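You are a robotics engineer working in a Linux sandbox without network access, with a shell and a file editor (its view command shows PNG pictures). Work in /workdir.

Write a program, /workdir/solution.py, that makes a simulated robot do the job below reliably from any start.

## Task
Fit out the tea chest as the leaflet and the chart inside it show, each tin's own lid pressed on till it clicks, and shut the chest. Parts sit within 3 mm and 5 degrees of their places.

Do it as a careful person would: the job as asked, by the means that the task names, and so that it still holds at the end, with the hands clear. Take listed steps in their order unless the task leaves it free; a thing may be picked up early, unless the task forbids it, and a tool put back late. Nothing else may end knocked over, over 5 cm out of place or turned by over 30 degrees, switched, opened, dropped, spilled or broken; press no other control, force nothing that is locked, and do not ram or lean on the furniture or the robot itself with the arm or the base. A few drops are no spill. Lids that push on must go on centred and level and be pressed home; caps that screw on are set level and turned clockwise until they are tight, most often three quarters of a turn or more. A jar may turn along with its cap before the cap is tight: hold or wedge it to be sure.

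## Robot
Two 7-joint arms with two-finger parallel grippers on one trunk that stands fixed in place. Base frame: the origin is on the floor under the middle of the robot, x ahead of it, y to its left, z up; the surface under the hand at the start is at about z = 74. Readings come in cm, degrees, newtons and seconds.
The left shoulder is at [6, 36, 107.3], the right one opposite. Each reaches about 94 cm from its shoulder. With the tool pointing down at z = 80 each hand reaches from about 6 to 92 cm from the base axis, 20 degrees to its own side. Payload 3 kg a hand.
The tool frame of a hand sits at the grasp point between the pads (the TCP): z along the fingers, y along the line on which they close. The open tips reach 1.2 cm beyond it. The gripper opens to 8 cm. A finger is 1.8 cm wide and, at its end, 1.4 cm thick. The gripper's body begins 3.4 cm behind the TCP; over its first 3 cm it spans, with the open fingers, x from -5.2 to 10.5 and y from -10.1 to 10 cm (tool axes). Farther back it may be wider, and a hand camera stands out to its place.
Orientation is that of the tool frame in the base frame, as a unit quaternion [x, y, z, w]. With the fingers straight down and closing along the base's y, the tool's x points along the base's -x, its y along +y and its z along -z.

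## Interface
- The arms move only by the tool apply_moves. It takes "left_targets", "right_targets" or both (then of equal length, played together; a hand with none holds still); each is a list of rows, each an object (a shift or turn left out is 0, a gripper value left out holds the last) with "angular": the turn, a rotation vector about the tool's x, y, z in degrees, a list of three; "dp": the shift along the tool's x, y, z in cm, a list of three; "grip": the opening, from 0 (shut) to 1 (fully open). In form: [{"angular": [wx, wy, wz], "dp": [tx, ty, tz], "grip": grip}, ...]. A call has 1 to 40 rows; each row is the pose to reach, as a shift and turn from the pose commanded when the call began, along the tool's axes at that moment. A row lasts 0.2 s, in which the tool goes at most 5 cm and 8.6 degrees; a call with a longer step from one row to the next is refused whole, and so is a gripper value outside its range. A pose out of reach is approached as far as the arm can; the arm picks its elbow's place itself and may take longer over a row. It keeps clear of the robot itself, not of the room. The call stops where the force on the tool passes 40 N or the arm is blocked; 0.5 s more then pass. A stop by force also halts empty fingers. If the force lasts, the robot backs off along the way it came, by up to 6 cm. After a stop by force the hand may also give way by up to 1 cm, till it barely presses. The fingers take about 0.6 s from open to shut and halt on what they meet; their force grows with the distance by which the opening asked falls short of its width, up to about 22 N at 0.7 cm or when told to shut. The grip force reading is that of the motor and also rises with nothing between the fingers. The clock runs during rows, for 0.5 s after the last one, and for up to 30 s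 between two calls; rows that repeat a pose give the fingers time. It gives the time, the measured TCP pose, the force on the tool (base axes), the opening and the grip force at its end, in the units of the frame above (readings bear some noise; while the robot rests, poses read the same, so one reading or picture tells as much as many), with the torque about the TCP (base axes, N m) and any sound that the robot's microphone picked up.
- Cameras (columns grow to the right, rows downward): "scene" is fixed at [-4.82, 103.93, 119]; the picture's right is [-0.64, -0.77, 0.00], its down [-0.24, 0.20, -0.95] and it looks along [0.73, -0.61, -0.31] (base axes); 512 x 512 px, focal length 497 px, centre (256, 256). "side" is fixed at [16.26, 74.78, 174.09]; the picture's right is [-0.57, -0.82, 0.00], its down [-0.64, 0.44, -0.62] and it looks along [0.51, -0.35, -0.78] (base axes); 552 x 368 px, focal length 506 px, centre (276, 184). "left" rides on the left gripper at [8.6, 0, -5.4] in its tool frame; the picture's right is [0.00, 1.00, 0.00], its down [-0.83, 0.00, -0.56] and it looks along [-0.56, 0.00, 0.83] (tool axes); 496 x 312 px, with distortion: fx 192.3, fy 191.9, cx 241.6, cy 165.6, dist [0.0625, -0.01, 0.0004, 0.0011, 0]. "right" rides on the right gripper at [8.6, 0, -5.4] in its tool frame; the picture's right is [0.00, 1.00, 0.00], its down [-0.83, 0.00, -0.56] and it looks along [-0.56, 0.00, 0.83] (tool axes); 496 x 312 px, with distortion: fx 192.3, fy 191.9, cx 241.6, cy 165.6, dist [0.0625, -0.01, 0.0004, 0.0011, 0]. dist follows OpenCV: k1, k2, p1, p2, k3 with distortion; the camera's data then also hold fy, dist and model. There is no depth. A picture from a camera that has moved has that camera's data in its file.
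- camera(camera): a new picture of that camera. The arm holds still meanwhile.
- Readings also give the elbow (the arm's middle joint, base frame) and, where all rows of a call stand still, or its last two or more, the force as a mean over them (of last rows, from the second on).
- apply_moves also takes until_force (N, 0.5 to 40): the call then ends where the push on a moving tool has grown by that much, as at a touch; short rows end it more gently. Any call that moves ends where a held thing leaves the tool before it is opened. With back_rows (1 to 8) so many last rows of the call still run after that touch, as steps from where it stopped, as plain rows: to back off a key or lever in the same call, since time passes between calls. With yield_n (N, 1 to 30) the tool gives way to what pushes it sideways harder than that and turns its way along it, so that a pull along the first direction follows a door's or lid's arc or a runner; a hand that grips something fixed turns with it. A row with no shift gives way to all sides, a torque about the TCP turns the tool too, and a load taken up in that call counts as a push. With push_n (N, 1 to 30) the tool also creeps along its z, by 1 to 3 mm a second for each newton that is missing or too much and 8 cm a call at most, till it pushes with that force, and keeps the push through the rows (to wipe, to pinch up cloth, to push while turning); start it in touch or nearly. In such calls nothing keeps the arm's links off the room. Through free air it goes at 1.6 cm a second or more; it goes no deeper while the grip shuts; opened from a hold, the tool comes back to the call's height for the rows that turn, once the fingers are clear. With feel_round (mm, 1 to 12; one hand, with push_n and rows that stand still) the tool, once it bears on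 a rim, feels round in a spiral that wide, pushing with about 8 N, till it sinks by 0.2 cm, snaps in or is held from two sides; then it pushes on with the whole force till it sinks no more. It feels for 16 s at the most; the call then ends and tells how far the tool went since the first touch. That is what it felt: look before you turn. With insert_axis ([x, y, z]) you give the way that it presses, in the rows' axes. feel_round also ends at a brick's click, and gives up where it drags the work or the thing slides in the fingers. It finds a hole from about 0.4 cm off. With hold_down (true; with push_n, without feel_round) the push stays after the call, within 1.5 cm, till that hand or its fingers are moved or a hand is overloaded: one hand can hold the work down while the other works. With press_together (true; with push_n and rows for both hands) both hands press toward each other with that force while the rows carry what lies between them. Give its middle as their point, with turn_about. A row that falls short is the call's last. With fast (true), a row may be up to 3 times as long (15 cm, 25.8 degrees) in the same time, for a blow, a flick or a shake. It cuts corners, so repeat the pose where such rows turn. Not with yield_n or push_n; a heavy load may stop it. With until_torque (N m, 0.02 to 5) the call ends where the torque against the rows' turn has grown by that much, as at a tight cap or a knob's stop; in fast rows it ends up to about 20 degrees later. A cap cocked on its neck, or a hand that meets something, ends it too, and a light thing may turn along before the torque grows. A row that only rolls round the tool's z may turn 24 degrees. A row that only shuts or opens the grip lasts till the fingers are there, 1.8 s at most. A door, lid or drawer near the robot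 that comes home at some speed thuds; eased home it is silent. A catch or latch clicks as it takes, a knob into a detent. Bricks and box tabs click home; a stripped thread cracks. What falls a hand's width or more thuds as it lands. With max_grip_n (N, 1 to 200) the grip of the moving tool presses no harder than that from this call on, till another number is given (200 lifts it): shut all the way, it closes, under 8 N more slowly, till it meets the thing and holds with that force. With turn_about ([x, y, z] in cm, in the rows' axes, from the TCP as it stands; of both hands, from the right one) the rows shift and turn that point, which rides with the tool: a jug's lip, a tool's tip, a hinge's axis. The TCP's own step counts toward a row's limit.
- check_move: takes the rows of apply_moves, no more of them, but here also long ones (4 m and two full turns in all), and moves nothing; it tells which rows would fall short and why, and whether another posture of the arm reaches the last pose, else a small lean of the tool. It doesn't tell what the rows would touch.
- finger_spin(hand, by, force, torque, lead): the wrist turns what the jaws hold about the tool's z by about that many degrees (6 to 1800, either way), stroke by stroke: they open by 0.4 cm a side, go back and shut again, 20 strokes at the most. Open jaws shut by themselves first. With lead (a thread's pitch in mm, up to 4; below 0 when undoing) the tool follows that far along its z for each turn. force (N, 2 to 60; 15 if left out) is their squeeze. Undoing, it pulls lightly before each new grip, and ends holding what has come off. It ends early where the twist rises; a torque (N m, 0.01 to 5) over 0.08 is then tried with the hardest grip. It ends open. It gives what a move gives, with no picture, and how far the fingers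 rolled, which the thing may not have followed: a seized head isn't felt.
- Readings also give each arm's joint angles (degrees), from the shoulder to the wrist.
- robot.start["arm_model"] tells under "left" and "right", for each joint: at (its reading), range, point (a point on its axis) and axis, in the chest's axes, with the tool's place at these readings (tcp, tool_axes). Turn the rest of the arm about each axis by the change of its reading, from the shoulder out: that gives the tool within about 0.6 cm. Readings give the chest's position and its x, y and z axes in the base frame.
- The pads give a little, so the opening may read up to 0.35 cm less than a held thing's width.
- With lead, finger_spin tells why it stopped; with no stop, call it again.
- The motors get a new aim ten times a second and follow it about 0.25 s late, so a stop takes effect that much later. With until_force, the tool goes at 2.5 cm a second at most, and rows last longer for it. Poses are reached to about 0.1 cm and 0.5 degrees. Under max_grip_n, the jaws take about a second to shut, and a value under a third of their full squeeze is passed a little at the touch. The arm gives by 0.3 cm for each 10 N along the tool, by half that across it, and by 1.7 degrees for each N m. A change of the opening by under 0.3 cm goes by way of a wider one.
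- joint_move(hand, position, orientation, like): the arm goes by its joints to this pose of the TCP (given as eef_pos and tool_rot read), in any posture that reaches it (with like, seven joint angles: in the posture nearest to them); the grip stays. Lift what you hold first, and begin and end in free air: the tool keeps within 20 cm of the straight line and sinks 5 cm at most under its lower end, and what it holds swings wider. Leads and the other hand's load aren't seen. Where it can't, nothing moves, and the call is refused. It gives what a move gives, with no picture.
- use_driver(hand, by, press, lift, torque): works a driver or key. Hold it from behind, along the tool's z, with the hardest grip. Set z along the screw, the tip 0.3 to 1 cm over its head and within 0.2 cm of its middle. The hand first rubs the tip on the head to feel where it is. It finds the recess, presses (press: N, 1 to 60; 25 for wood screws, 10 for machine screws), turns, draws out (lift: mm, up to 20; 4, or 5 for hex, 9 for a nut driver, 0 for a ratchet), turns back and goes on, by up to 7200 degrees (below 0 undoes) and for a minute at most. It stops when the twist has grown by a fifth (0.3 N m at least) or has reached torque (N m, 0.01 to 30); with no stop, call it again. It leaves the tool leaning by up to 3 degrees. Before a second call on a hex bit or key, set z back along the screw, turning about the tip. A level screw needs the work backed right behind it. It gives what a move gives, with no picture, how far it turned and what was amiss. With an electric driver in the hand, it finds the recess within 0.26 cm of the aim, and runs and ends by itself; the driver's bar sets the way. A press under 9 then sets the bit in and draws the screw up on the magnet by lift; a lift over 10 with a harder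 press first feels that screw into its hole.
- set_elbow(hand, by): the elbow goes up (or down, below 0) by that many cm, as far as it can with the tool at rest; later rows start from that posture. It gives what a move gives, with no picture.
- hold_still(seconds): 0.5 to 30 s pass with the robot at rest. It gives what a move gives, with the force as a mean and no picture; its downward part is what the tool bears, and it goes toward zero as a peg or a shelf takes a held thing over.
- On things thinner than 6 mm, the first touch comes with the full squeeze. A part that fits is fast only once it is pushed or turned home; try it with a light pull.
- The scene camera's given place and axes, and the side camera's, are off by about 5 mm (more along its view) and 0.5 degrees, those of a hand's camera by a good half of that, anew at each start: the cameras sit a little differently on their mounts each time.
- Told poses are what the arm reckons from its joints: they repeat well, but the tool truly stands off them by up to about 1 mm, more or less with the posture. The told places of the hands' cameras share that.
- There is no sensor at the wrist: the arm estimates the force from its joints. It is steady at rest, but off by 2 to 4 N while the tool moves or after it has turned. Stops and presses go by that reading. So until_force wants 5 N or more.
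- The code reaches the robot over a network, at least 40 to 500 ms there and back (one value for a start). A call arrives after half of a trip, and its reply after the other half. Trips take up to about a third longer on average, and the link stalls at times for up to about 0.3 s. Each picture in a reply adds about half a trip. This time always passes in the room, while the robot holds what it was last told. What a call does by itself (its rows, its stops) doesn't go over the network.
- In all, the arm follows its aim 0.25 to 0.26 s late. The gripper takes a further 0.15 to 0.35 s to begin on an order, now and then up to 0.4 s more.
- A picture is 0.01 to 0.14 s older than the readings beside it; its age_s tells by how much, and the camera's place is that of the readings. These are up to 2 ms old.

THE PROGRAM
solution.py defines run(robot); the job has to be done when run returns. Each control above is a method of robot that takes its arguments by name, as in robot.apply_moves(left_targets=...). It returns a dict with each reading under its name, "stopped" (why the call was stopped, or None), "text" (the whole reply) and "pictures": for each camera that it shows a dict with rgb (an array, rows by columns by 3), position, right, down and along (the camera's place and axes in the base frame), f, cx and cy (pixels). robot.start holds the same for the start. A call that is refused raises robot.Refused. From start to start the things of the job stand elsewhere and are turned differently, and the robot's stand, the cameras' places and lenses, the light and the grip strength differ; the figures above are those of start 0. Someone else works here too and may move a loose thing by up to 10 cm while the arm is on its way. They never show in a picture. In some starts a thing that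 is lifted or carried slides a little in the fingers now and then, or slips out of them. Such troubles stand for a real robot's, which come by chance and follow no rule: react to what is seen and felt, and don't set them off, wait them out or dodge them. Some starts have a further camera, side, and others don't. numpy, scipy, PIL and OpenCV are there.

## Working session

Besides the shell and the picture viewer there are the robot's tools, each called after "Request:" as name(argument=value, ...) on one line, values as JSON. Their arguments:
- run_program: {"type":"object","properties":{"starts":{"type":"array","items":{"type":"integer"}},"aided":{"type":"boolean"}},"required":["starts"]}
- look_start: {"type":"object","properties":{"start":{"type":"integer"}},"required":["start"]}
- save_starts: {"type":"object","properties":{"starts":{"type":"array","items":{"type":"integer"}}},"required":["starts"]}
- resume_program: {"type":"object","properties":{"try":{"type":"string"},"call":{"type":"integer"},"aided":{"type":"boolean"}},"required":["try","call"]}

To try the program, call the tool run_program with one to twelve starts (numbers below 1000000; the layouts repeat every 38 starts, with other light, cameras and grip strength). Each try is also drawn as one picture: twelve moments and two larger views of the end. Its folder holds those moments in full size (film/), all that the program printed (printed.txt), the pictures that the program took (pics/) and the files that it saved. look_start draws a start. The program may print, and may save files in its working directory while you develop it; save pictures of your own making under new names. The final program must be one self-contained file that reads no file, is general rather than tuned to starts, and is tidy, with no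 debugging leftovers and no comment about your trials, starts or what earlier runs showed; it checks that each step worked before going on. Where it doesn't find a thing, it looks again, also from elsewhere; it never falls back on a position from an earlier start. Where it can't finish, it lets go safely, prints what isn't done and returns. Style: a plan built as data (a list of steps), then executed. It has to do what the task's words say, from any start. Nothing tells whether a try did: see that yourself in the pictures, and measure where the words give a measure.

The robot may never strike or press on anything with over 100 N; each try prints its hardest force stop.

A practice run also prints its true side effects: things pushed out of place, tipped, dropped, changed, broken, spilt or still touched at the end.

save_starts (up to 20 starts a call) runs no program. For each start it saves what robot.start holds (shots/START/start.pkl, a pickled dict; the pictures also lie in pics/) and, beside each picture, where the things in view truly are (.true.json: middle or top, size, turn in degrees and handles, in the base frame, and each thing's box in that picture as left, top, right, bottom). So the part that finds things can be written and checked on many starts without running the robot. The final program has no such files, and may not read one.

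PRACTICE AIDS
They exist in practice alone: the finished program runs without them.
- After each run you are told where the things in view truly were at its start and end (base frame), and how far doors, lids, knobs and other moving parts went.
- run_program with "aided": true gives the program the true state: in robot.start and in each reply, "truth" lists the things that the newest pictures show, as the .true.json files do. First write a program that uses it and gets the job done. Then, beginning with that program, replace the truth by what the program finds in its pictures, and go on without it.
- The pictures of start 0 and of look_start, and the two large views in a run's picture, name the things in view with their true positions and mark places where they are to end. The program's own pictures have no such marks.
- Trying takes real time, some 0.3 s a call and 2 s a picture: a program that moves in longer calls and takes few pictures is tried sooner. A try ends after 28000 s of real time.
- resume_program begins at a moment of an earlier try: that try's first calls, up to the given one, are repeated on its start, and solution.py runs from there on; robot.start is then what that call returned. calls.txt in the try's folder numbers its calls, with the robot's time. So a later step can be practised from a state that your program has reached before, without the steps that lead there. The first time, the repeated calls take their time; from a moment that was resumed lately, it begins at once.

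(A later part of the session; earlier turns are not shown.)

```bash
cd /workdir; cat src/p2_hand.py src/p3_shapes.py
```

```text
# ---------------------------------------------------------------------- hands

class Hand:
    """One arm with its gripper and camera."""

    def __init__(self, robot, side):
        self.robot, self.side, self.mount = robot, side, Pose()
        self.shoulder = np.add(robot.start["chest position"], (6, 36 if side == "left" else -36, 0))
        self.read(robot.start)

    def read(self, reply):
        self.pose = Pose(reply[f"{self.side}_eef_pos"],
                         Rotation.from_quat(reply[f"{self.side}_tool_rot"]).as_matrix())
        self.opening = reply[f"{self.side}_grip_width"]
        self.force = np.array(reply[f"{self.side}_wrist_force"], float)
        self.stopped, self.text = reply["stopped"], reply["text"]
        self.heard = " ".join(row for row in reply["text"].splitlines() if row.startswith("heard"))

    def clicked(self):
        return "snap" in self.heard or "click" in self.heard

    def play(self, rows, **options):
        try:
            self.read(self.robot.apply_moves(**{f"{self.side}_targets": rows}, **options))
        except self.robot.Refused as refusal:
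            self.stopped = f"refused ({refusal})"
        return not self.stopped

    def move(self, *goals, opening=None, step=4.0, **options):
        """Goes through the goals in straight lines, step cm a row. Tells whether it got through."""
        poses = [self.pose]
        for goal in goals:
            rolled = self.roll(goal) - self.roll(poses[-1])
            if abs(rolled) > 140:
                poses += between(poses[-1], tool((poses[-1].p + goal.p) / 2, poses[-1].heading + rolled / 2), step)
            poses += between(poses[-1], goal, step)
        grip = {} if opening is None else {"grip": opening / 8}
        for first in range(1, len(poses), 40):
            ways = [self.pose.inverse() * pose for pose in poses[first:first + 40]]
            if not self.play([{"dp": w.p.tolist(), "angular": w.spin().tolist(), **grip} for w in ways], **options):
                return False
            if np.linalg.norm(self.pose.p - poses[:first + 40][-1].p) > 1.5:
                self.stopped = "short of its goal"
                return False
        return True

    def settle(self, goal):
        """Takes out what a move has left of its way."""
        for _ in range(2):
            miss = self.pose.inverse() * goal
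            if np.linalg.norm(miss.p) < 0.08 and np.linalg.norm(miss.spin()) < 0.4:
                break
            self.move(self.pose.nudged(0.7 * np.r_[miss.p, miss.spin()]), step=1.0)

    def grip(self, opening, **options):
        self.play([{"grip": opening / 8}], **options)

    def look(self):
        return View(self.robot.camera(camera=self.side)["pictures"][self.side], self)

    def spare_reach(self, pose):
        """How much farther (cm) the arm could stretch at this pose; less where the wrist is near its stop."""
        wrist = pose((0, 0, -20.7)) - self.shoulder
        along = wrist @ pose.R[:, 2]
        return min(71.2 - np.hypot(along, np.sqrt(wrist @ wrist - along ** 2) - 8.8), (160 - abs(self.roll(pose))) / 3)

    def roll(self, pose):
        """How far the wrist is rolled from the middle of its range at this pose."""
        x, y, _ = pose.p - self.shoulder
        return wrap(pose.heading - np.degrees(np.arctan2(y, x)) + 45 * np.sign(self.shoulder[1]))
# ------------------------------------------------------- searching the table

AREA = np.array([[40.0, -35.0], [100.0, 85.0]])
DENSITY = 3     # grid points per cm


def edge_field(views, z, low, high):
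    """The edges of a level plane on a grid: strength and twice the direction as complex numbers."""
    xs, ys = (np.arange(a, b, 1 / DENSITY) for a, b in zip(low, high))
    grid = np.stack([*np.meshgrid(xs, ys, indexing="ij"), np.full((len(xs), len(ys)), z)], -1)
    total, weight = 0, 0.5
    for view in views:
        pixels = view.project(grid)
        plane = cv2.GaussianBlur(view.sample(view.smooth, pixels), (0, 0), 0.6)
        dx, dy = np.gradient(plane, axis=(0, 1))
        slope = dx + 1j * dy
        seen = cv2.erode(view.sample(view.free, pixels), np.ones((3, 3), np.uint8))
        if view.relief:
            seen *= view.relief.clearance(grid) > 0.25
        near = seen * np.clip(unit(view.camera.p - grid)[..., 2], 0, 1) ** 2
        edges = seen * (slope ** 2).sum(2) / ((np.abs(slope) ** 2).sum(2) + 80)
        grain = uniform_filter(edges, 3 * DENSITY) / (uniform_filter(1.0 * seen, 3 * DENSITY) + 0.01)
        total = total + near * (edges - grain)
        weight = weight + near
    return (total / weight).astype(np.complex64)


def search(views, outline, stances, area=AREA, count=4, apart=3, layer=0.01):
    """The likeliest poses in the area for a thing in one of the stances, which are poses over the origin.
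    Its outline is taken as seen from above, and compared with the views in layers so thick."""
    shapes = [placed(outline(stance.inverse()(Z * 200)), stance) for stance in stances]
    shapes = [edges[np.abs(edges[:, 5]) < 0.5] for edges in shapes]
    pad = int(max(np.abs(edges[:, :2]).max() for edges in shapes)) + 1
    field = functools.cache(lambda level: edge_field(views, level * layer, area[0] - pad, area[1] + pad))
    rows, columns = np.round((area[1] - area[0]) * DENSITY).astype(int)
    best, chosen = np.full((rows, columns), -1, np.float32), np.zeros((rows, columns), int)
    for k, edges in enumerate(shapes):
        cells = np.round(np.c_[(edges[:, :2] + pad) * DENSITY, edges[:, 2] / layer]).astype(int).tolist()
        ways = (-(edges[:, 3] - 1j * edges[:, 4]) ** 2 / len(edges)).tolist()
        score = sum(field(level)[i:i + rows, j:j + columns] * way for (i, j, level), way in zip(cells, ways)).real
        chosen[score > best] = k
        best = np.maximum(best, score)
    peaks = np.argwhere(best == cv2.dilate(best, np.ones((apart * DENSITY,) * 2, np.uint8)))
    peaks = sorted(peaks, key=lambda ij: -best[tuple(ij)])[:count]
    return [stances[chosen[tuple(ij)]].moved((*(area[0] + ij / DENSITY), 0)) for ij in peaks]


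def upright(z, yaws=(0,)):
    return [Pose.flat(0, 0, z, yaw) for yaw in yaws]


# ---------------------------------------------------- the things and their shapes

# The chest's frame lies on the table under its middle, with x towards the hinge.
CHEST_HALF = (6.92, 13.07)
RIM, LINER, FLOOR = 5.4, 5.19, 1.0
LINER_HALF = (5.88, 12.09)
CELL = 6.2
HINGE = (7.05, 0, 5.45)
COVER_OPEN = 103.6
COVER_LOW, COVER_HIGH = (-13.85, -13.07, 0.05), (-0.16, 13.07, 3.22)
OVERHEAD = -3.0     # an eye behind this x sees the chest from above rather than from the front
CHART_DEPTH = 2.75
CHART_DISCS = {(row, column): (-up, (1.5 - column) * 5.91, CHART_DEPTH)
               for row, up in enumerate((10.53, 4.92)) for column in range(4)}


def cover_frame(angle):
    return Pose(HINGE, turn(Y, angle))


def chest_outline(eye):
    (x, y), (inner_x, inner_y), edges = CHEST_HALF, LINER_HALF, []
    for start, end, ((n1, facing1), (n2, facing2)) in box_edges((-x, -y, 0.23), (x, y, RIM), eye):
        if start[1] != end[1] and (start[0] > 0 or eye[0] > OVERHEAD):
            continue
        if (facing1 > 0) != (facing2 > 0):
            edges.append(line(start, end, n1 + n2, step=0.7))
        elif facing1 > 0 and n2[2] > 0:
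            edges.append(line(start, end, -n1, step=0.7))
    for side in (-1, 1):
        if side > 0 or eye[0] > OVERHEAD:
            for low in np.arange(-2, 2) * CELL + 0.7:
                edges.append(line((side * inner_x, low, LINER), (side * inner_x, low + 4.8, LINER), side * X, step=0.7))
        if eye[1] * side < inner_y - 2:
            for low in (-5.2, 0.7):
                edges.append(line((low, side * inner_y, LINER), (low + 4.5, side * inner_y, LINER), side * Y, step=0.7))
    return np.vstack(edges)


def cover_outline(eye):
    edges = []
    for start, end, ((n1, facing1), (n2, facing2)) in box_edges(COVER_LOW, COVER_HIGH, eye):
        if min(start[0], end[0]) > -1 or eye[2] > 0 and end[2] == COVER_LOW[2]:
            continue
        if (facing1 > 0) != (facing2 > 0):
            edges.append(line(start, end, n1 + n2, step=0.7))
        elif facing1 > 0 and n2[2] > 0:
            edges.append(line(start, end, -n1, step=0.7))
    if eye[2] < -4:
        edges += [ring(centre, 1.48, 1, n=16) for centre in CHART_DISCS.values()]
        edges.append(line((-1.28, -11, CHART_DEPTH), (-1.28, 11, CHART_DEPTH), -X, step=0.7))
    return np.vstack(edges)


def open_chest_outline(angle, eye):
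    cover = cover_frame(angle)
    if eye[0] > OVERHEAD:
        return chest_outline(eye)
    return np.vstack([chest_outline(eye), placed(cover_outline(cover.inverse()(eye)), cover)])


def rectangle(x, y, z):
    points = np.array([(-x, -y, z), (x, -y, z), (x, y, z), (-x, y, z)])
    return np.vstack([line(a, b, unit(a + b - 2 * z * Z), step=0.8) for a, b in zip(points, np.roll(points, 1, 0))])


def block(low, high, step):
    """Points all over the faces of a box."""
    axes = [np.linspace(a, b, int(np.ceil((b - a) / step)) + 1) for a, b in zip(low, high)]
    points = np.stack(np.meshgrid(*axes), -1).reshape(-1, 3)
    return points[np.any(np.isclose(points, low) | np.isclose(points, high), 1)]


@dataclass(frozen=True)
class Box:
    low: tuple
    high: tuple

    def gap(self, points):
        return np.max(np.maximum(self.low - points, points - self.high), -1)

    def points(self):
        return corners(self.low, self.high)

    def outline(self, eye):
        return np.vstack([line(start, end, n1 + n2, False) for start, end, ((n1, facing1), (n2, facing2))
                          in box_edges(self.low, self.high, eye) if max(facing1, facing2) > 0])


@dataclass
class Grip:
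    """A way to take a thing, in the thing's frame."""
    pose: Pose
    width: float
    askew: float = 0        # the angle between the pads and the thing's faces
    settled: Pose = None    # the pose once the shut fingers have turned the thing


@dataclass(frozen=True)
class Round:
    """A turned thing; its frame lies in the middle of its foot."""
    height: float
    radius: float
    top: tuple          # radius and height of the top's edge
    rings: tuple        # the same for the edges that show on the near side
    walls: tuple        # radius, lower and upper end of its straight parts
    hollow: float = 0   # how deep it is hollow underneath

    def gap(self, points):
        return np.maximum(np.hypot(points[..., 0], points[..., 1]) - self.radius,
                          np.abs(points[..., 2] - self.height / 2) - self.height / 2)

    def points(self, hidden=0.0):
        return np.vstack([ring(Z * z, self.radius, 1, n=16)[:, :3] for z in (hidden, self.height)])

    def core(self):
        return np.vstack([ring(Z * z, self.radius - 0.7, 1, n=8)[:, :3] for z in (0.7, self.height - 0.7)])

    def template(self):
        return np.vstack([ring(Z * z, r, 1, n=24) for r, z in (self.top, *self.rings)])

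    def attitudes(self):
        """How it may come to rest, either way up."""
        return [np.eye(3)] + [turn(Z, yaw) @ turn(Y, tilt) for yaw in range(0, 180, 15)
                              for tilt in (-60, -35, -15, 15, 35, 60, 90)]

    def grips(self):
        """Across its width from any side: at its top from over that, otherwise at its foot."""
        bite = min(self.height - 1.65, 0.8)
        return [Grip(tool(Z * (self.height - bite if abs(pitch) <= 30 else bite), yaw, pitch), 2 * self.radius)
                for yaw in range(0, 360, 15) for pitch in range(-180, 180, 15)]

    def marks(self, eye):
        """The edges that tell which way up it is."""
        floor = ring(Z * self.hollow, self.radius - 0.3, -1)
        return floor[(floor[:, 6:8] @ eye[:2] > 0.4 * np.hypot(*eye[:2])) & (self.hollow > 0 > eye[2])]

    def outline(self, eye, hidden=0.0):
        """The edges above the height hidden."""
        edges, reach = [], np.hypot(*eye[:2])
        for r, z in (self.top, *self.rings):
            samples = ring(Z * z, r, 1, False)
            in_full = eye[2] > z if z == self.top[1] else eye[2] < 0 and z < 0.3
            edges.append(samples[in_full | (samples[:, 6:8] @ eye[:2] > r + 0.15 * reach)])
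        for r, low, high in self.walls:
            if reach > 1.5 * r:
                for side in (-1, 1):
                    out = turn(Z, side * np.degrees(np.arccos(r / reach))) @ unit(eye * (1, 1, 0))
                    edges.append(line(r * out + Z * low, r * out + Z * high, out, False, step=0.3))
        edges = np.vstack(edges)
        return edges[edges[:, 2] >= hidden]


@dataclass(frozen=True)
class Plate:
    """A divider; its frame lies in the middle of its lower edge, with y along it."""
    length: float
    slots: tuple        # y and z of the middles of its slots
    offset: float       # how far from its middle it is gripped
    height: float = 4.0
    radius: float = 0.3

    def bounds(self, hidden=0.0):
        return (-self.radius, -self.length / 2, hidden), (self.radius, self.length / 2, self.height)

    def gap(self, points):
        return Box(*self.bounds()).gap(points)

    def points(self):
        return block(*self.bounds(), 2.0)

    def core(self):
        return np.array([(0, y, z) for y in np.arange(1 - self.length / 2, self.length / 2) for z in (0.7, 2, 3.3)])

    def attitudes(self):
        """How it may come to rest, either way up."""
        return [turn(Z, yaw) @ turn(X, rise / self.length) @ turn(Y, roll) for rise in range(-320, 321, 160)
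                for yaw in np.arange(0, 180, 90 / self.length) for roll in range(-60, 91, 30)]

    def grips(self):
        """By one of its long edges, or from edge to edge, at either side of its middle."""
        grips, half = [], self.height / 2
        places = [y for y in (-9.3, -4.2, 4.2, 9.3) if abs(y) < self.length / 2]
        for y, roll, yaw, pitch in itertools.product(places, range(0, 360, 15), (-90, 90), range(-20, 21, 10)):
            middle, askew = Pose((0, y, half)), wrap(roll, 180)
            if abs(askew) <= 45:
                square = middle * Pose(R=turn(Y, roll - askew)) * tool(Z * (half - 0.5), yaw, pitch)
                grips.append(Grip(Pose(square.p, turn(Y, askew) @ square.R), 1.2, abs(askew), square))
            else:
                askew = 90 - abs(askew)
                tips = 0.95 + 0.012 * abs(pitch) - half * np.sin(np.radians(askew))
                grips.append(Grip(middle * Pose(R=turn(Y, roll)) * tool(Z * tips, yaw, pitch), self.height, askew))
        return grips

    def marks(self, eye):
        """The edges that tell which way up it is: those of its slots."""
        edges = [np.zeros((0, 10))]
        for middle, z in self.slots:
            if abs(eye[0]) > 2 * abs(eye[1] - middle):
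                for side in (-1, 1):
                    x, y = -self.radius * np.sign(eye[0] * side * (eye[1] - middle)), middle + 0.35 * side
                    edges.append(line((x, y, z - 0.65), (x, y, z + 0.65), side * Y, step=0.3))
        return np.vstack(edges)

    def groove_edges(self):
        """What shows of its empty grooves."""
        y, z = self.length / 2, LINER - FLOOR
        return np.vstack([line((x, side * (y - 0.36), z), (x, side * (y - 0.02), z), x * X, step=0.1)
                          for x in (-0.48, 0.48) for side in (-1, 1)])

    def top_edges(self):
        """What shows of it between the cells."""
        return np.vstack([line((x, y - 1.8, self.height), (x, y + 1.8, self.height), -x * X, step=0.6)
                          for x in (-self.radius, self.radius)
                          for y in np.arange(CELL / 2 - self.length // CELL * CELL / 2, self.length / 2, CELL)])

    def outline(self, eye, hidden=0.0):
        """The edges above the height hidden."""
        slots = unsigned(self.marks(eye))
        edges = [slots[slots[:, 2] > 2]]
        for start, end, ((n1, facing1), (n2, facing2)) in box_edges(*self.bounds(hidden), eye):
            step = 0.3 if start[1] == end[1] else 0.5
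            if (facing1 > 0) != (facing2 > 0) and not (hidden and end[2] == hidden):
                edges.append(line(start, end, n1 + n2, False, step))
            elif facing1 > 0.3 and n2[2] and facing2 > 0.3:
                edges.append(line(start, end, n2, True, step))
        return np.vstack(edges)


TIN = Round(6.2, 2.5, (2.19, 6.25), ((2.27, 4.94), (2.5, 0.11)), ((2.52, 0.4, 4.8),))
JAR = Round(6.4, 2.4, (2.27, 6.4), ((2.27, 5.32), (2.35, 0.22)), ((2.37, 0.6, 4.2),))
INFUSER = Round(6.6, 2.5, (2.37, 6.61), ((2.28, 4.88),), ((2.49, 5.5, 6.4), (2.25, 0.8, 4.0)))
LID = Round(1.4, 2.65, (2.62, 1.35), ((2.59, 0.05),), ((2.6, 0.2, 1.2),), 1.05)
LONG = Plate(24.9, ((-CELL, 3.05), (0, 3.05), (CELL, 3.05)), 1.7)
SHORT = Plate(12.5, ((0, 0.95),), 2.0)
CHEST_BOX = Box((-CHEST_HALF[0], -CHEST_HALF[1], 0), (*CHEST_HALF, RIM))
CHEST_PARTS = [Box(CHEST_BOX.low, (*CHEST_HALF, FLOOR)),
               Box(CHEST_BOX.low, (-LINER_HALF[0], CHEST_HALF[1], RIM)),
               Box(CHEST_BOX.low, (CHEST_HALF[0], -LINER_HALF[1], RIM)),
               Box((LINER_HALF[0], -CHEST_HALF[1], 0), CHEST_BOX.high),
               Box((-CHEST_HALF[0], LINER_HALF[1], 0), CHEST_BOX.high)]
TABLE = Box((-99, -99, -9), (99, 99, 0))
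KNOB, KNOB_WIDTH = np.array([-15.15, 0, 1.7]), 1.5
COVER_BOXES = [Box((-14.2, -13.4, CHART_DEPTH), (0, 13.4, 3.8)), Box((-14.2, -13.4, 0), (-13.25, 13.4, 3.8)),
               Box((-14.2, 12.5, 0), (0, 13.4, 3.8)), Box((-14.2, -13.4, 0), (0, -12.5, 3.8)),
               Box(KNOB - (0.5, 0.7, 0.7), KNOB + (1.0, 0.7, 0.7))]

# The parts tray's frame lies on the table under its middle, with x towards the long divider.
TRAY_HALF = (15.5, 14.5)
TRAY_TOP = 0.9
RAIL_HEIGHT, RAILS_WIDTH = 1.2, 2.3
HOLDERS = {"long divider": (13.73, 0), "first short divider": (3.7, 0),
           "second short divider": (8.73, 7.5), "third short divider": (8.73, -7.5)}
TRAY_PARTS = [Box((-TRAY_HALF[0], -TRAY_HALF[1], 0), (*TRAY_HALF, TRAY_TOP))] + [
    Box((x + side - 0.4, y - 0.3 * plate.length, TRAY_TOP), (x + side + 0.4, y + 0.3 * plate.length, TRAY_TOP + RAIL_HEIGHT))
    for (x, y), plate in zip(HOLDERS.values(), (LONG, SHORT, SHORT, SHORT)) for side in (-0.75, 0.75)]
GROOVES = {"long divider": Pose(Z * FLOOR), "second short divider": Pose.flat(0, CELL, FLOOR, 90),
           "third short divider": Pose.flat(0, 0, FLOOR, 90), "first short divider": Pose.flat(0, -CELL, FLOOR, 90)}

HAND_BODY = [Box((-1.7, -10.1, -10), (1.7, 10.1, -3.4)), Box((-2.5, -8.0, -10), (2.5, 8.0, -3.4)),
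             Box((-3.15, -5.0, -10), (3.15, 5.0, -3.4)), Box((-5.2, -1.3, -8), (-3.15, 1.3, -3.4)),
             Box((6.0, -2.2, -9), (10.3, 2.2, -4.0)), Box((-4.5, -4.5, -22), (4.5, 4.5, -10))]
FINGER = [Box((-0.9, 0, -0.6), (0.9, 1.4, 1.2)), Box((-1.0, 0.9, -3.4), (1.0, 2.5, -1.2))]
BODY_POINTS = np.vstack([block(box.low, box.high, step) for box, step in zip(HAND_BODY, (1.2, 1.5, 1.5, 1.5, 1.2, 2.3))])
FINGER_POINTS = np.vstack([block(box.low, box.high, step) for box, step in zip(FINGER, (0.6, 0.8))])


def finger_frames(opening):
    return [Pose(R=turn(Z, yaw)) * Pose(Y * opening / 2) for yaw in (0, 180)]


def hand_points(opening):
    return np.vstack([BODY_POINTS, *(frame(FINGER_POINTS) for frame in finger_frames(opening))])


def hand_solids(pose, opening):
    return [(pose, box) for box in HAND_BODY] + [(pose * frame, box) for frame in finger_frames(opening) for box in FINGER]


def gap(points, solids):
    """The least gap between the points and some solids, each a frame and a shape."""
    return min(shape.gap(frame.inverse()(points)).min() for frame, shape in solids)


def tray_outline(dividers, eye=None):
    edges = [rectangle(*TRAY_HALF, TRAY_TOP)]
    for name in dividers:
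        frame = Pose((*HOLDERS[name], TRAY_TOP))
        plate = LONG if name.startswith("long") else SHORT
        edges.append(placed(plate.outline(frame.inverse()(eye), RAIL_HEIGHT), frame))
    return np.vstack(edges)
```

```bash
cd /workdir; cat src/p4_things.py src/p5_cell.py
```

```text
# ------------------------------------------------------- telling things apart

TEAS = {"green": (55, 105, 50), "red": (140, 38, 29), "yellow": (160, 122, 32),
        "blue": (40, 70, 108), "white": (165, 155, 137), "purple": (103, 55, 110)}
TEA_LEAVES, HONEY, GOLD, STEEL, HOLLOW = (58, 46, 32), (130, 72, 17), (130, 93, 28), (75, 68, 58), (40, 37, 32)
BIRCH, SHADED_BIRCH = (170, 142, 92), (72, 54, 27)


@dataclass(eq=False)
class Thing:
    name: str
    shape: object
    side: tuple = None      # its colours
    top: tuple = None
    label: float = 0.0      # the angle from the middle of its label to either end
    pose: Pose = None       # where it is, if that is known
    lost_at: tuple = None   # where it was last, while it is not known to stand upright
    fitted: bool = False

    def faces(self):
        """Whether its pose tells where its label is."""
        return self.label > 0 and self.lost_at is None

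    def lose(self):
        if self.pose is not None:
            self.lost_at, self.pose = tuple(self.pose(Z * self.shape.height / 2)), None


def parts_list():
    things = [Thing(name, LONG if name.startswith("long") else SHORT) for name in HOLDERS]
    things += [Thing(f"{tea} tin", TIN, np.multiply(colour, 0.7), TEA_LEAVES, 60.3 if tea == "white" else 67.3)
               for tea, colour in TEAS.items()]
    things += [Thing("honey jar", JAR, HONEY, GOLD, 61.5), Thing("infuser", INFUSER, STEEL, HOLLOW)]
    things += [Thing(f"{tea} lid", LID, colour, colour) for tea, colour in TEAS.items()]
    return {thing.name: thing for thing in things}


def tint(rgb):
    hue, saturation, value = colorsys.rgb_to_hsv(*np.add(rgb, 0.5))
    return np.array([saturation * np.cos(2 * np.pi * hue), saturation * np.sin(2 * np.pi * hue), 0.12 * np.log(value)])


def unlike(colours, paint):
    """How far the colours seen are from a paint."""
    return np.linalg.norm(tint(np.median(colours, 0)) - tint(paint)) if len(colours) > 3 else 0.3


def mismatch(views, pose, thing):
    """How far the colours of what stands or lies at this pose are from those of the given thing."""
    shape = thing.shape
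    if isinstance(shape, Plate):
        colours = np.vstack([view.colours(pose(shape.core())) for view in views])
        return min(unlike(colours, BIRCH), unlike(colours, SHADED_BIRCH))

    def disc(z, way):
        return np.vstack([ring(Z * z, r, 1, n=12)[:, :3] for r in (0.7, 1.5)]), way * Z

    wall = np.vstack([ring(Z * z, shape.radius, 1) for z in ((0.7,) if shape is LID else (4.45, 4.7))])
    patches = [(wall[:, :3], wall[:, 6:9], thing.side, 0.01 if shape is LID else 0.6),
               (*disc(shape.height, 1), thing.top, 0.4), (*disc(shape.hollow, -1), thing.side, 0.4)]
    costs, weights = [0.3], [1e-6]
    for points, normals, paint, weight in patches:
        facing = [np.sum(unit(pose.inverse()(view.camera.p) - points) * normals, 1) > 0.35 for view in views]
        colours = np.vstack([view.colours(pose(points[shown])) for view, shown in zip(views, facing)])
        costs.append(unlike(colours, paint))
        weights.append(weight * (len(colours) > 3))
    return np.average(costs, weights=weights)


def locate(views, thing, spot):
    """The likeliest pose, in any attitude, of a thing near a spot on the table, and how well it fits."""
    shape, middle = thing.shape, Pose(Z * thing.shape.height / 2)
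    sigma = (0.7, 0.7, 0.7, 10, 10, 10 if isinstance(shape, Plate) else 0)

    def outline(eye):
        return placed(unsigned(shape.outline(middle(eye))), middle.inverse())

    def tried(guess):
        found = fit(views, outline, guess, sigma, (7, 5, 3, 2)).pose
        pose = found * middle.inverse()
        edges, marks = np.tanh(evidence(views, outline, found) / 5), evidence(views, shape.marks, pose) > MIN_EDGE
        buried = np.mean(views[0].relief.clearance(pose(shape.core())) < -0.3)
        return (edges.sum() / (len(edges) + 30) - mismatch(views, pose, thing) - buried
                + 0.3 * (marks.sum() - len(marks) / 2) / (len(marks) + 4)), found

    def leading(tries, count):
        tries = sorted(tries, key=lambda found: -found[0])
        return [found for i, found in enumerate(tries)
                if all(np.linalg.norm(found[1].p - other[1].p) > 2 for other in tries[:i])][:count]

    stances = []
    for attitude in shape.attitudes():
        depth = (middle.inverse()(shape.points()) @ attitude[2]).max()
        stances += [Pose(Z * (spot[2] + z), attitude) for z in np.arange(depth, 10)]
    guesses = search(views, lambda eye: outline(eye)[::2], stances, spot[:2] + [[-14], [14]], 50, 2, 0.5)
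    steps = [Pose().nudged(way * size) for way, sizes in zip(np.eye(6), ((1,), (1.5, 4, CELL), (1,), (15,), (25, 180)))
             for size in (*sizes, *np.negative(sizes))]
    steps += [Pose(Z * z) * Pose(R=turn(axis, angle)) * Pose(-Z * z) for z in (-middle.p[2], middle.p[2])
              for axis, angle in ((X, -12), (X, 12), (Y, -12), (Y, 12), (Y, -45), (Y, 45))]
    tries = [tried(guess.nudged((0, 0, 0, 0, flip, 0))) for guess in guesses for flip in (0, 180)]
    for count in (6, 2, 1):
        tries = leading(tries, count)
        tries += [tried(pose * step) for _, pose in tries for step in steps]
    merit, pose = leading(tries, 1)[0]
    return pose * middle.inverse(), merit


def unrolled(view, pose, radius, angles, heights):
    """How pale the wall of a turned thing is, by height and by angle in its own frame."""
    around = radius * np.stack([np.cos(np.radians(angles)), np.sin(np.radians(angles)), 0 * angles], 1)
    return np.log(view.sample(view.smooth, view.project(pose(around + heights[:, None, None] * Z))).min(2) + 8)


def bearing(view, pose):
    return np.degrees(np.arctan2(*pose.inverse()(view.camera.p)[1::-1]))


def label_yaw(view, thing):
    """The yaw of a thing whose label faces along its -x, or None where no end of the label shows.
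    On the white tin only the label's printed frame stands out, and the print tells which end that is."""
    pose, shape, plain = Pose(thing.pose.p), thing.shape, thing.name == "white tin"
    angles = bearing(view, pose) + np.arange(-60, 60.1, 0.5)
    paper = unrolled(view, pose, shape.radius, angles, np.arange(1.7, 3.4 if shape is JAR else 3.9, 0.08))
    at = [paper[:, k:k + len(angles) - 32] for k in range(0, 33, 8)]
    if plain:
        marks = [np.minimum(at[1], at[3]) - at[2]]
    else:
        marks = [(at[3] - np.maximum(at[0], at[1])) / 4, (at[1] - np.maximum(at[3], at[4])) / 4]
    scores = cv2.GaussianBlur(np.percentile(marks, 35, axis=1), (13, 1), 1.5)
    falling, end = np.unravel_index(scores.argmax(), scores.shape)
    if scores.max() < 0.025 or not 4 < end < scores.shape[1] - 5:
        return None
    if plain:
        rough = np.abs(np.diff(unrolled(view, pose, shape.radius, angles, np.arange(1.0, 4.7, 0.15)), 2, axis=0))
        falling = rough[:, max(end - 32, 0):end + 8].mean() > rough[:, end + 24:end + 64].mean()
    return wrap(angles[end + 16] - (thing.label if falling else -thing.label) - 180)


def label_turn(shape, before, now):
    """By how much a label has gone round between two sightings, each a view and the pose of the thing in it.
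    Also tells how alike the two are."""

    def wall(view, pose, reach, rise):
        band = unrolled(view, pose, shape.radius, bearing(*now) + np.arange(-reach, reach + 0.1, 0.5),
                        np.arange(2.6 - rise, 2.6 + rise, 0.05))
        return band - cv2.blur(band, (31, 1))

    scores = cv2.matchTemplate(wall(*now, 55, 1.4), wall(*before, 35, 1.1), cv2.TM_CCOEFF_NORMED).max(0)
    return scores.argmax() / 2 - 20, scores.max()
# ------------------------------------------------- the table and what is on it

class Setback(Exception):
    """A step went wrong."""


TABLE_GUESS = 74.0
SURVEY = [tool((62, y, 103), 0, -8) for y in (58, 40, 22, 4)]
LOW_SURVEY = [tool((56, y, 94), 0, 8) for y in (-2, 26, 50, 64)]
CHEST_LOOKS = [tool((-6, -4, 20), 45, 0), tool((-8, 0, 19), 0, -10), tool((-8, 0, 11), 0, 25),
               tool((-5, 5, 16), -45, 5), tool((-5, 3, 14), -90, 0)]
PARKED = tool((35, -19, 105))
CARRY = 8.6     # height over the table of the lowest point of a travelling hand and its load
GUARD = 7       # the push (N) at which a careful move ends


class Bench:
    """What is known of the table, and how the left hand gets about on it."""

    def __init__(self, robot):
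        self.left, self.right = Hand(robot, "left"), Hand(robot, "right")
        self.things = parts_list()
        self.chest = self.tray = self.tray_home = None
        self.angle, self.chart = COVER_OPEN, {}
        self.wanted = self.load = self.in_hand = self.taken_from = self.sighting = None

    @property
    def table(self):
        return TABLE_GUESS if self.chest is None else self.chest.p[2]

    @property
    def cover(self):
        return self.chest * cover_frame(self.angle)

    def held(self):
        return self.left.pose * self.in_hand

    def holding(self):
        return self.left.opening > 0.25

    def room(self, poses, opening, but=()):
        """The least gap between the left hand at these poses, with its load, and anything known."""
        points = self.bulk(opening)
        return gap(np.vstack([pose(points) for pose in poses]),
                   self.bodies(but) + ([] if CHEST_BOX in but else [(self.chest, CHEST_BOX)]))

    def bulk(self, opening):
        """Points all over the left hand and its load, in the tool's frame."""
        return np.vstack([hand_points(opening), *([self.in_hand(self.load.shape.points())] if self.load else [])])

    def bodies(self, but=()):
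        """The cover and the things, as solids."""
        return [(self.cover, box) for box in COVER_BOXES] + [
            (thing.pose, thing.shape) for thing in self.things.values()
            if thing.pose is not None and thing is not self.load and thing not in but]

    def ground(self):
        """What a thing may lie on, as solids."""
        return [(self.chest, box) for box in (TABLE, *CHEST_PARTS)] + [(self.tray, box) for box in TRAY_PARTS]

    def travel(self, goal, opening=None):
        """Up, across by the lowest way that is clear of the cover, and down to the goal."""
        hand = self.left
        level = self.table + CARRY - min((self.bulk(8) @ pose.R[2]).min() for pose in (hand.pose, goal))

        def raised(pose, z):
            return pose.moved(Z * max(z - pose.p[2], 0))

        def in_front(pose, x, y):
            return Pose(self.chest(np.clip(self.chest.inverse()(pose.p), (-99, -y, 0), (x, y, 99))), pose.R)

        def room(poses):
            return self.room(poses, max(hand.opening, opening or 0))

        start, end = raised(hand.pose, level), raised(goal, level)
        routes = [[start, end],
                  *([start, in_front(start, x, y), in_front(end, x, y), end] for y in (22, 28) for x in (-4, -9)),
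                  [start, raised(start, level + 14), raised(end, level + 14), end]]
        need, rooms = min(1.5, room([start, end]) - 0.1), []
        for route in routes:
            rooms.append(room([pose for a, b in zip(route, route[1:]) for pose in between(a, b, 2.5)]))
            if rooms[-1] >= need:
                break
        if min(max(rooms), room([goal])) < 0.5: _say("   note tight", _r(rooms), _r(room([goal])))
        if min(max(rooms), room([goal])) < -0.1:
            raise Setback("something is in the left hand's way")
        route = [hand.pose, *routes[int(np.argmax(rooms))], goal]
        route = [b for a, b in zip(route, route[1:]) if len(between(a, b, 0.05)) > 1]
        self.go(*route, opening=opening, step=2.5 if self.load else 4.0)

    def go(self, *goals, **options):
        """A move of the left hand that has to get through, load and all."""
        through = self.left.move(*goals, **options)
        if self.load and not self.holding():
            raise Setback(f"the {self.load.name} has left the hand")
        if not through:
            raise Setback(f"the left hand was {self.left.stopped}")

    def get_clear(self):
        """Lifts the left hand and takes it away from whatever it is near."""
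        hand = self.left
        hand.move(hand.pose.moved(Z * 4), step=1)
        pose, route = hand.pose, []
        while len(route) < 8 and self.room([pose], hand.opening) < 1.5:
            ways = [Z, *(turn(Z, yaw) @ X for yaw in range(0, 360, 45))]
            pose = max((pose.moved(way) for way in ways), key=lambda pose: self.room([pose], hand.opening))
            route.append(pose)
        hand.move(*route)

    def park_right(self):
        """The right hand goes aside, from under the left arm, and then up."""
        aside = self.right.pose.moved((-4, min(2 - self.right.pose.p[1], 0), 0))
        if np.linalg.norm(self.right.pose.p - PARKED.p) > 2 and not self.right.move(aside.moved(Z * 3), PARKED):
            raise Setback(f"the right hand was {self.right.stopped}")

    def fitness(self, pose):
        """From 1.5 for a pose of the left hand that is well clear and in reach, down to 0 for one that barely is."""
        return min(self.room([pose, pose.moved(Z * 4)], 8), self.left.spare_reach(pose) + 1.5, 1.5)

    def look_from(self, poses, opening=8):
        """A picture from the first of the poses that is clear and in reach."""
        self.travel(max(poses, key=self.fitness), None if self.load else opening)
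        return self.left.look()

    def sweep(self, poses):
        return [self.look_from([pose]) for pose in poses if self.fitness(pose) > 0.5]

    # ---- the chest

    def search_chest(self, views):
        template = np.vstack([rectangle(*CHEST_HALF, RIM), rectangle(*LINER_HALF, LINER)])
        guesses = search(views, lambda eye: template, upright(self.table, range(-90, 90, 3)))
        loose = 0.5 if self.chest is None else 0
        return max((fit(views, self.outline, pose, (1, 1, loose, 0, 0, 3), (7, 5, 3, 2))
                    for pose in guesses), key=lambda found: found.support)

    def find_chest(self):
        self.right.move(PARKED, opening=8)
        views = []
        for poses in (SURVEY, [pose.moved((-8, -9, 5)) for pose in SURVEY]):
            for pose in poses:
                self.left.move(pose, opening=8)
                views.append(self.left.look())
            best = self.search_chest(views)
            if best.support > 0.5:
                self.chest = fit(views, self.outline, best.pose, (1, 1, 0.3, 0, 0, 3), (4, 3), calibrate=True).pose
                return views
        raise Setback("the chest is not to be seen")

    def calibrate(self, views):
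        """Fits the chest and the left camera's mount to views from all round and to a touch on the chest's floor."""
        hand, views = self.left, list(views)
        for pose in CHEST_LOOKS:
            views.append(self.look_from([self.chest * pose]))
            self.chest = fit(views, self.outline, self.chest, (1, 1, 0.3, 0, 0, 3), (8, 6, 4, 3), calibrate=True).pose
            self.check_chest(views[-1])
        self.travel(self.chest * tool((-1, 0, RIM + 3)), opening=0.5)
        self.go(self.chest * tool((-1, 0, FLOOR + 2.2)), step=0.5, until_force=GUARD)
        if hand.move(hand.pose.moved(Z * -2), step=0.15, until_force=5):
            raise Setback("the chest's floor is not to be felt")
        self.chest = self.chest.moved(Z * (hand.pose.p[2] - 1.2 - FLOOR - self.table))
        found = fit(views, self.outline, self.chest, (1, 1, 0, 0, 0, 3), (3, 2, 1.5), calibrate=True)
        self.chest = found.pose
        if found.support < 0.65:
            raise Setback("the views of the chest don't agree")
        return views

    def read_chart(self, views):
        items = [thing for thing in self.things.values() if thing.shape in (TIN, JAR, INFUSER)]
        views = [view for view in views if abs(self.chest.inverse()(view.camera.p)[1]) < 16]
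        costs = [[unlike(np.vstack([view.colours(self.cover(ring(centre, 0.7, 1, n=12)[:, :3])) for view in views]),
                         thing.side) for thing in items] for centre in CHART_DISCS.values()]
        cells, chosen = linear_sum_assignment(np.square(costs))
        return {cell: items[k] for cell, k in zip(CHART_DISCS, chosen)}

    def outline(self, eye):
        """The edges of the chest as it is now."""
        edges = [open_chest_outline(self.angle, eye)]
        for name, place in GROOVES.items():
            divider = self.things[name]
            if divider.fitted or eye[0] > OVERHEAD:
                edges.append(placed(divider.shape.top_edges() if divider.fitted else divider.shape.groove_edges(), place))
        return np.vstack(edges)

    def check_chest(self, view):
        """Follows the chest by one picture of the left hand."""
        found = fit([self.unobscured(view)], self.outline, self.chest, (0.5, 0.5, 0.05, 0, 0, 1.5), (5, 3, 2, 1.5))
        if found.support < 0.35:
            raise Setback("the chest is not where it was")
        self.follow_chest(Pose((*found.pose.p[:2], self.table), found.pose.R))

    def follow_chest(self, pose):
        for thing in self.things.values():
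            if thing.fitted:
                thing.pose = pose * self.chest.inverse() * thing.pose
        self.chest = pose

    def unobscured(self, view, but=None):
        """The view without the load and what stands out of the chest."""
        if self.load and self.load is not but:
            view = view.without(self.held()(self.load.shape.points()))
        for thing in self.chart.values():
            if thing.fitted and thing is not but:
                view = view.without(thing.pose(thing.shape.points(RIM - FLOOR + 0.3)))
        return view

    # ---- the loose things

    def stand(self, views, thing, guess):
        """Fits a turned thing upright on the table or on a tray."""
        loose = fit(views, thing.shape.outline, guess, (0.6, 0.6, 0.4, 0, 0, 0), (5, 3, 2))
        z = self.table + (TRAY_TOP if loose.pose.p[2] > self.table + TRAY_TOP / 2 else 0)
        return fit(views, thing.shape.outline, Pose((*loose.pose.p[:2], z), guess.R), (0.4, 0.4, 0, 0, 0, 0), (3, 2, 1.5))

    def recognise(self, views, things):
        """Shares out what the views show among these turned things. Gives the pose of each that is found."""
        model = LID if things[0].shape is LID else TIN
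        guesses = search(views, lambda eye: model.template(), upright(self.table + TRAY_TOP), count=20)
        options = []
        for guess in guesses:
            near = sorted(views, key=lambda view: np.linalg.norm(view.camera.p - guess.p))[:3]
            if CHEST_BOX.gap(self.chest.inverse()(guess.p + Z)) < 0 or not any(v.sees(guess.p + Z) for v in near):
                continue
            fits = {thing.shape: thing for thing in things}
            fits = {shape: self.stand(near, thing, guess) for shape, thing in fits.items()}
            best = max(fits.values(), key=lambda found: found.support)
            if best.support > 0.42 and best.count > 25:
                costs = [mismatch(near, fits[thing.shape].pose, thing) + 0.3 * (1 - fits[thing.shape].support)
                         for thing in things]
                options.append((best.support, best.pose.p, [fits[thing.shape].pose for thing in things], costs))
        options.sort(key=lambda option: -option[0])
        options = [option for i, option in enumerate(options)
                   if all(np.linalg.norm(option[1] - other[1]) > 4 for other in options[:i])]
        costs = np.array([option[3] for option in options]).reshape(-1, len(things))
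        return {things[k]: options[i][2][k] for i, k in zip(*linear_sum_assignment(np.minimum(costs, 0.45)))
                if costs[i, k] < 0.45}

    def peers(self, thing):
        """The loose turned things that could be taken for this one, itself included."""
        return [other for other in self.things.values() if isinstance(other.shape, Round) and not other.fitted
                and (other.shape is LID) == (thing.shape is LID)]

    def take_stock(self, views):
        for lids in (False, True):
            things = [thing for thing in self.things.values() if isinstance(thing.shape, Round)
                      and not thing.fitted and (thing.shape is LID) == lids]
            found = self.recognise(views, things) if things else {}
            for thing in things:
                if thing in found:
                    thing.pose = found[thing]
                else:
                    thing.lose()

    def find_tray(self, views):
        """Finds the tray. At first sight the dividers are in their holders; later it is sought near its last place."""
        holders = {self.things[name]: Pose((*place, TRAY_TOP)) for name, place in HOLDERS.items()}
        area = AREA if self.tray is None else self.tray.p[:2] + np.array([[-14], [14]])
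        names = [thing.name for thing, holder in holders.items() if self.tray is None
                 or thing.pose is not None and np.linalg.norm(thing.pose.p - self.tray(holder.p)) < 1]
        guesses = search(views, lambda eye: tray_outline(()), upright(self.table, range(-45, 45, 3)), area)
        best = max((fit(views, lambda eye: tray_outline(names, eye), pose, (1, 1, 0, 0, 0, 3), (6, 4, 3, 2))
                    for pose in guesses), key=lambda found: found.support)
        if best.support < 0.4:
            raise Setback("the tray of the dividers is not to be seen")
        if self.tray is None:
            self.tray = self.tray_home = best.pose
            for thing, holder in holders.items():
                thing.pose = self.tray * holder
        self.follow_tray(best.pose)

    def survey(self):
        """Looks over the whole table again and finds what has moved."""
        views = [self.unobscured(view) for view in self.sweep(SURVEY)]
        found = fit(views, self.outline, self.chest, (1, 1, 0, 0, 0, 3), (6, 4, 3, 2))
        if found.support < 0.55:
            found = max(found, self.search_chest(views), key=lambda found: found.support)
        if found.support < 0.4:
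            raise Setback("the chest is not to be seen")
        self.follow_chest(found.pose)
        if not self.load:
            views += self.sweep(LOW_SURVEY)
            self.find_tray(views)
            self.take_stock(views)

    def follow_tray(self, pose):
        """Takes the tray, and all that stands on it, to be at this pose now."""
        for thing in self.things.values():
            if thing.pose is not None and np.all(np.abs(self.tray.inverse()(thing.pose.p)[:2]) < TRAY_HALF):
                thing.pose = pose * self.tray.inverse() * thing.pose
        self.tray = pose
```

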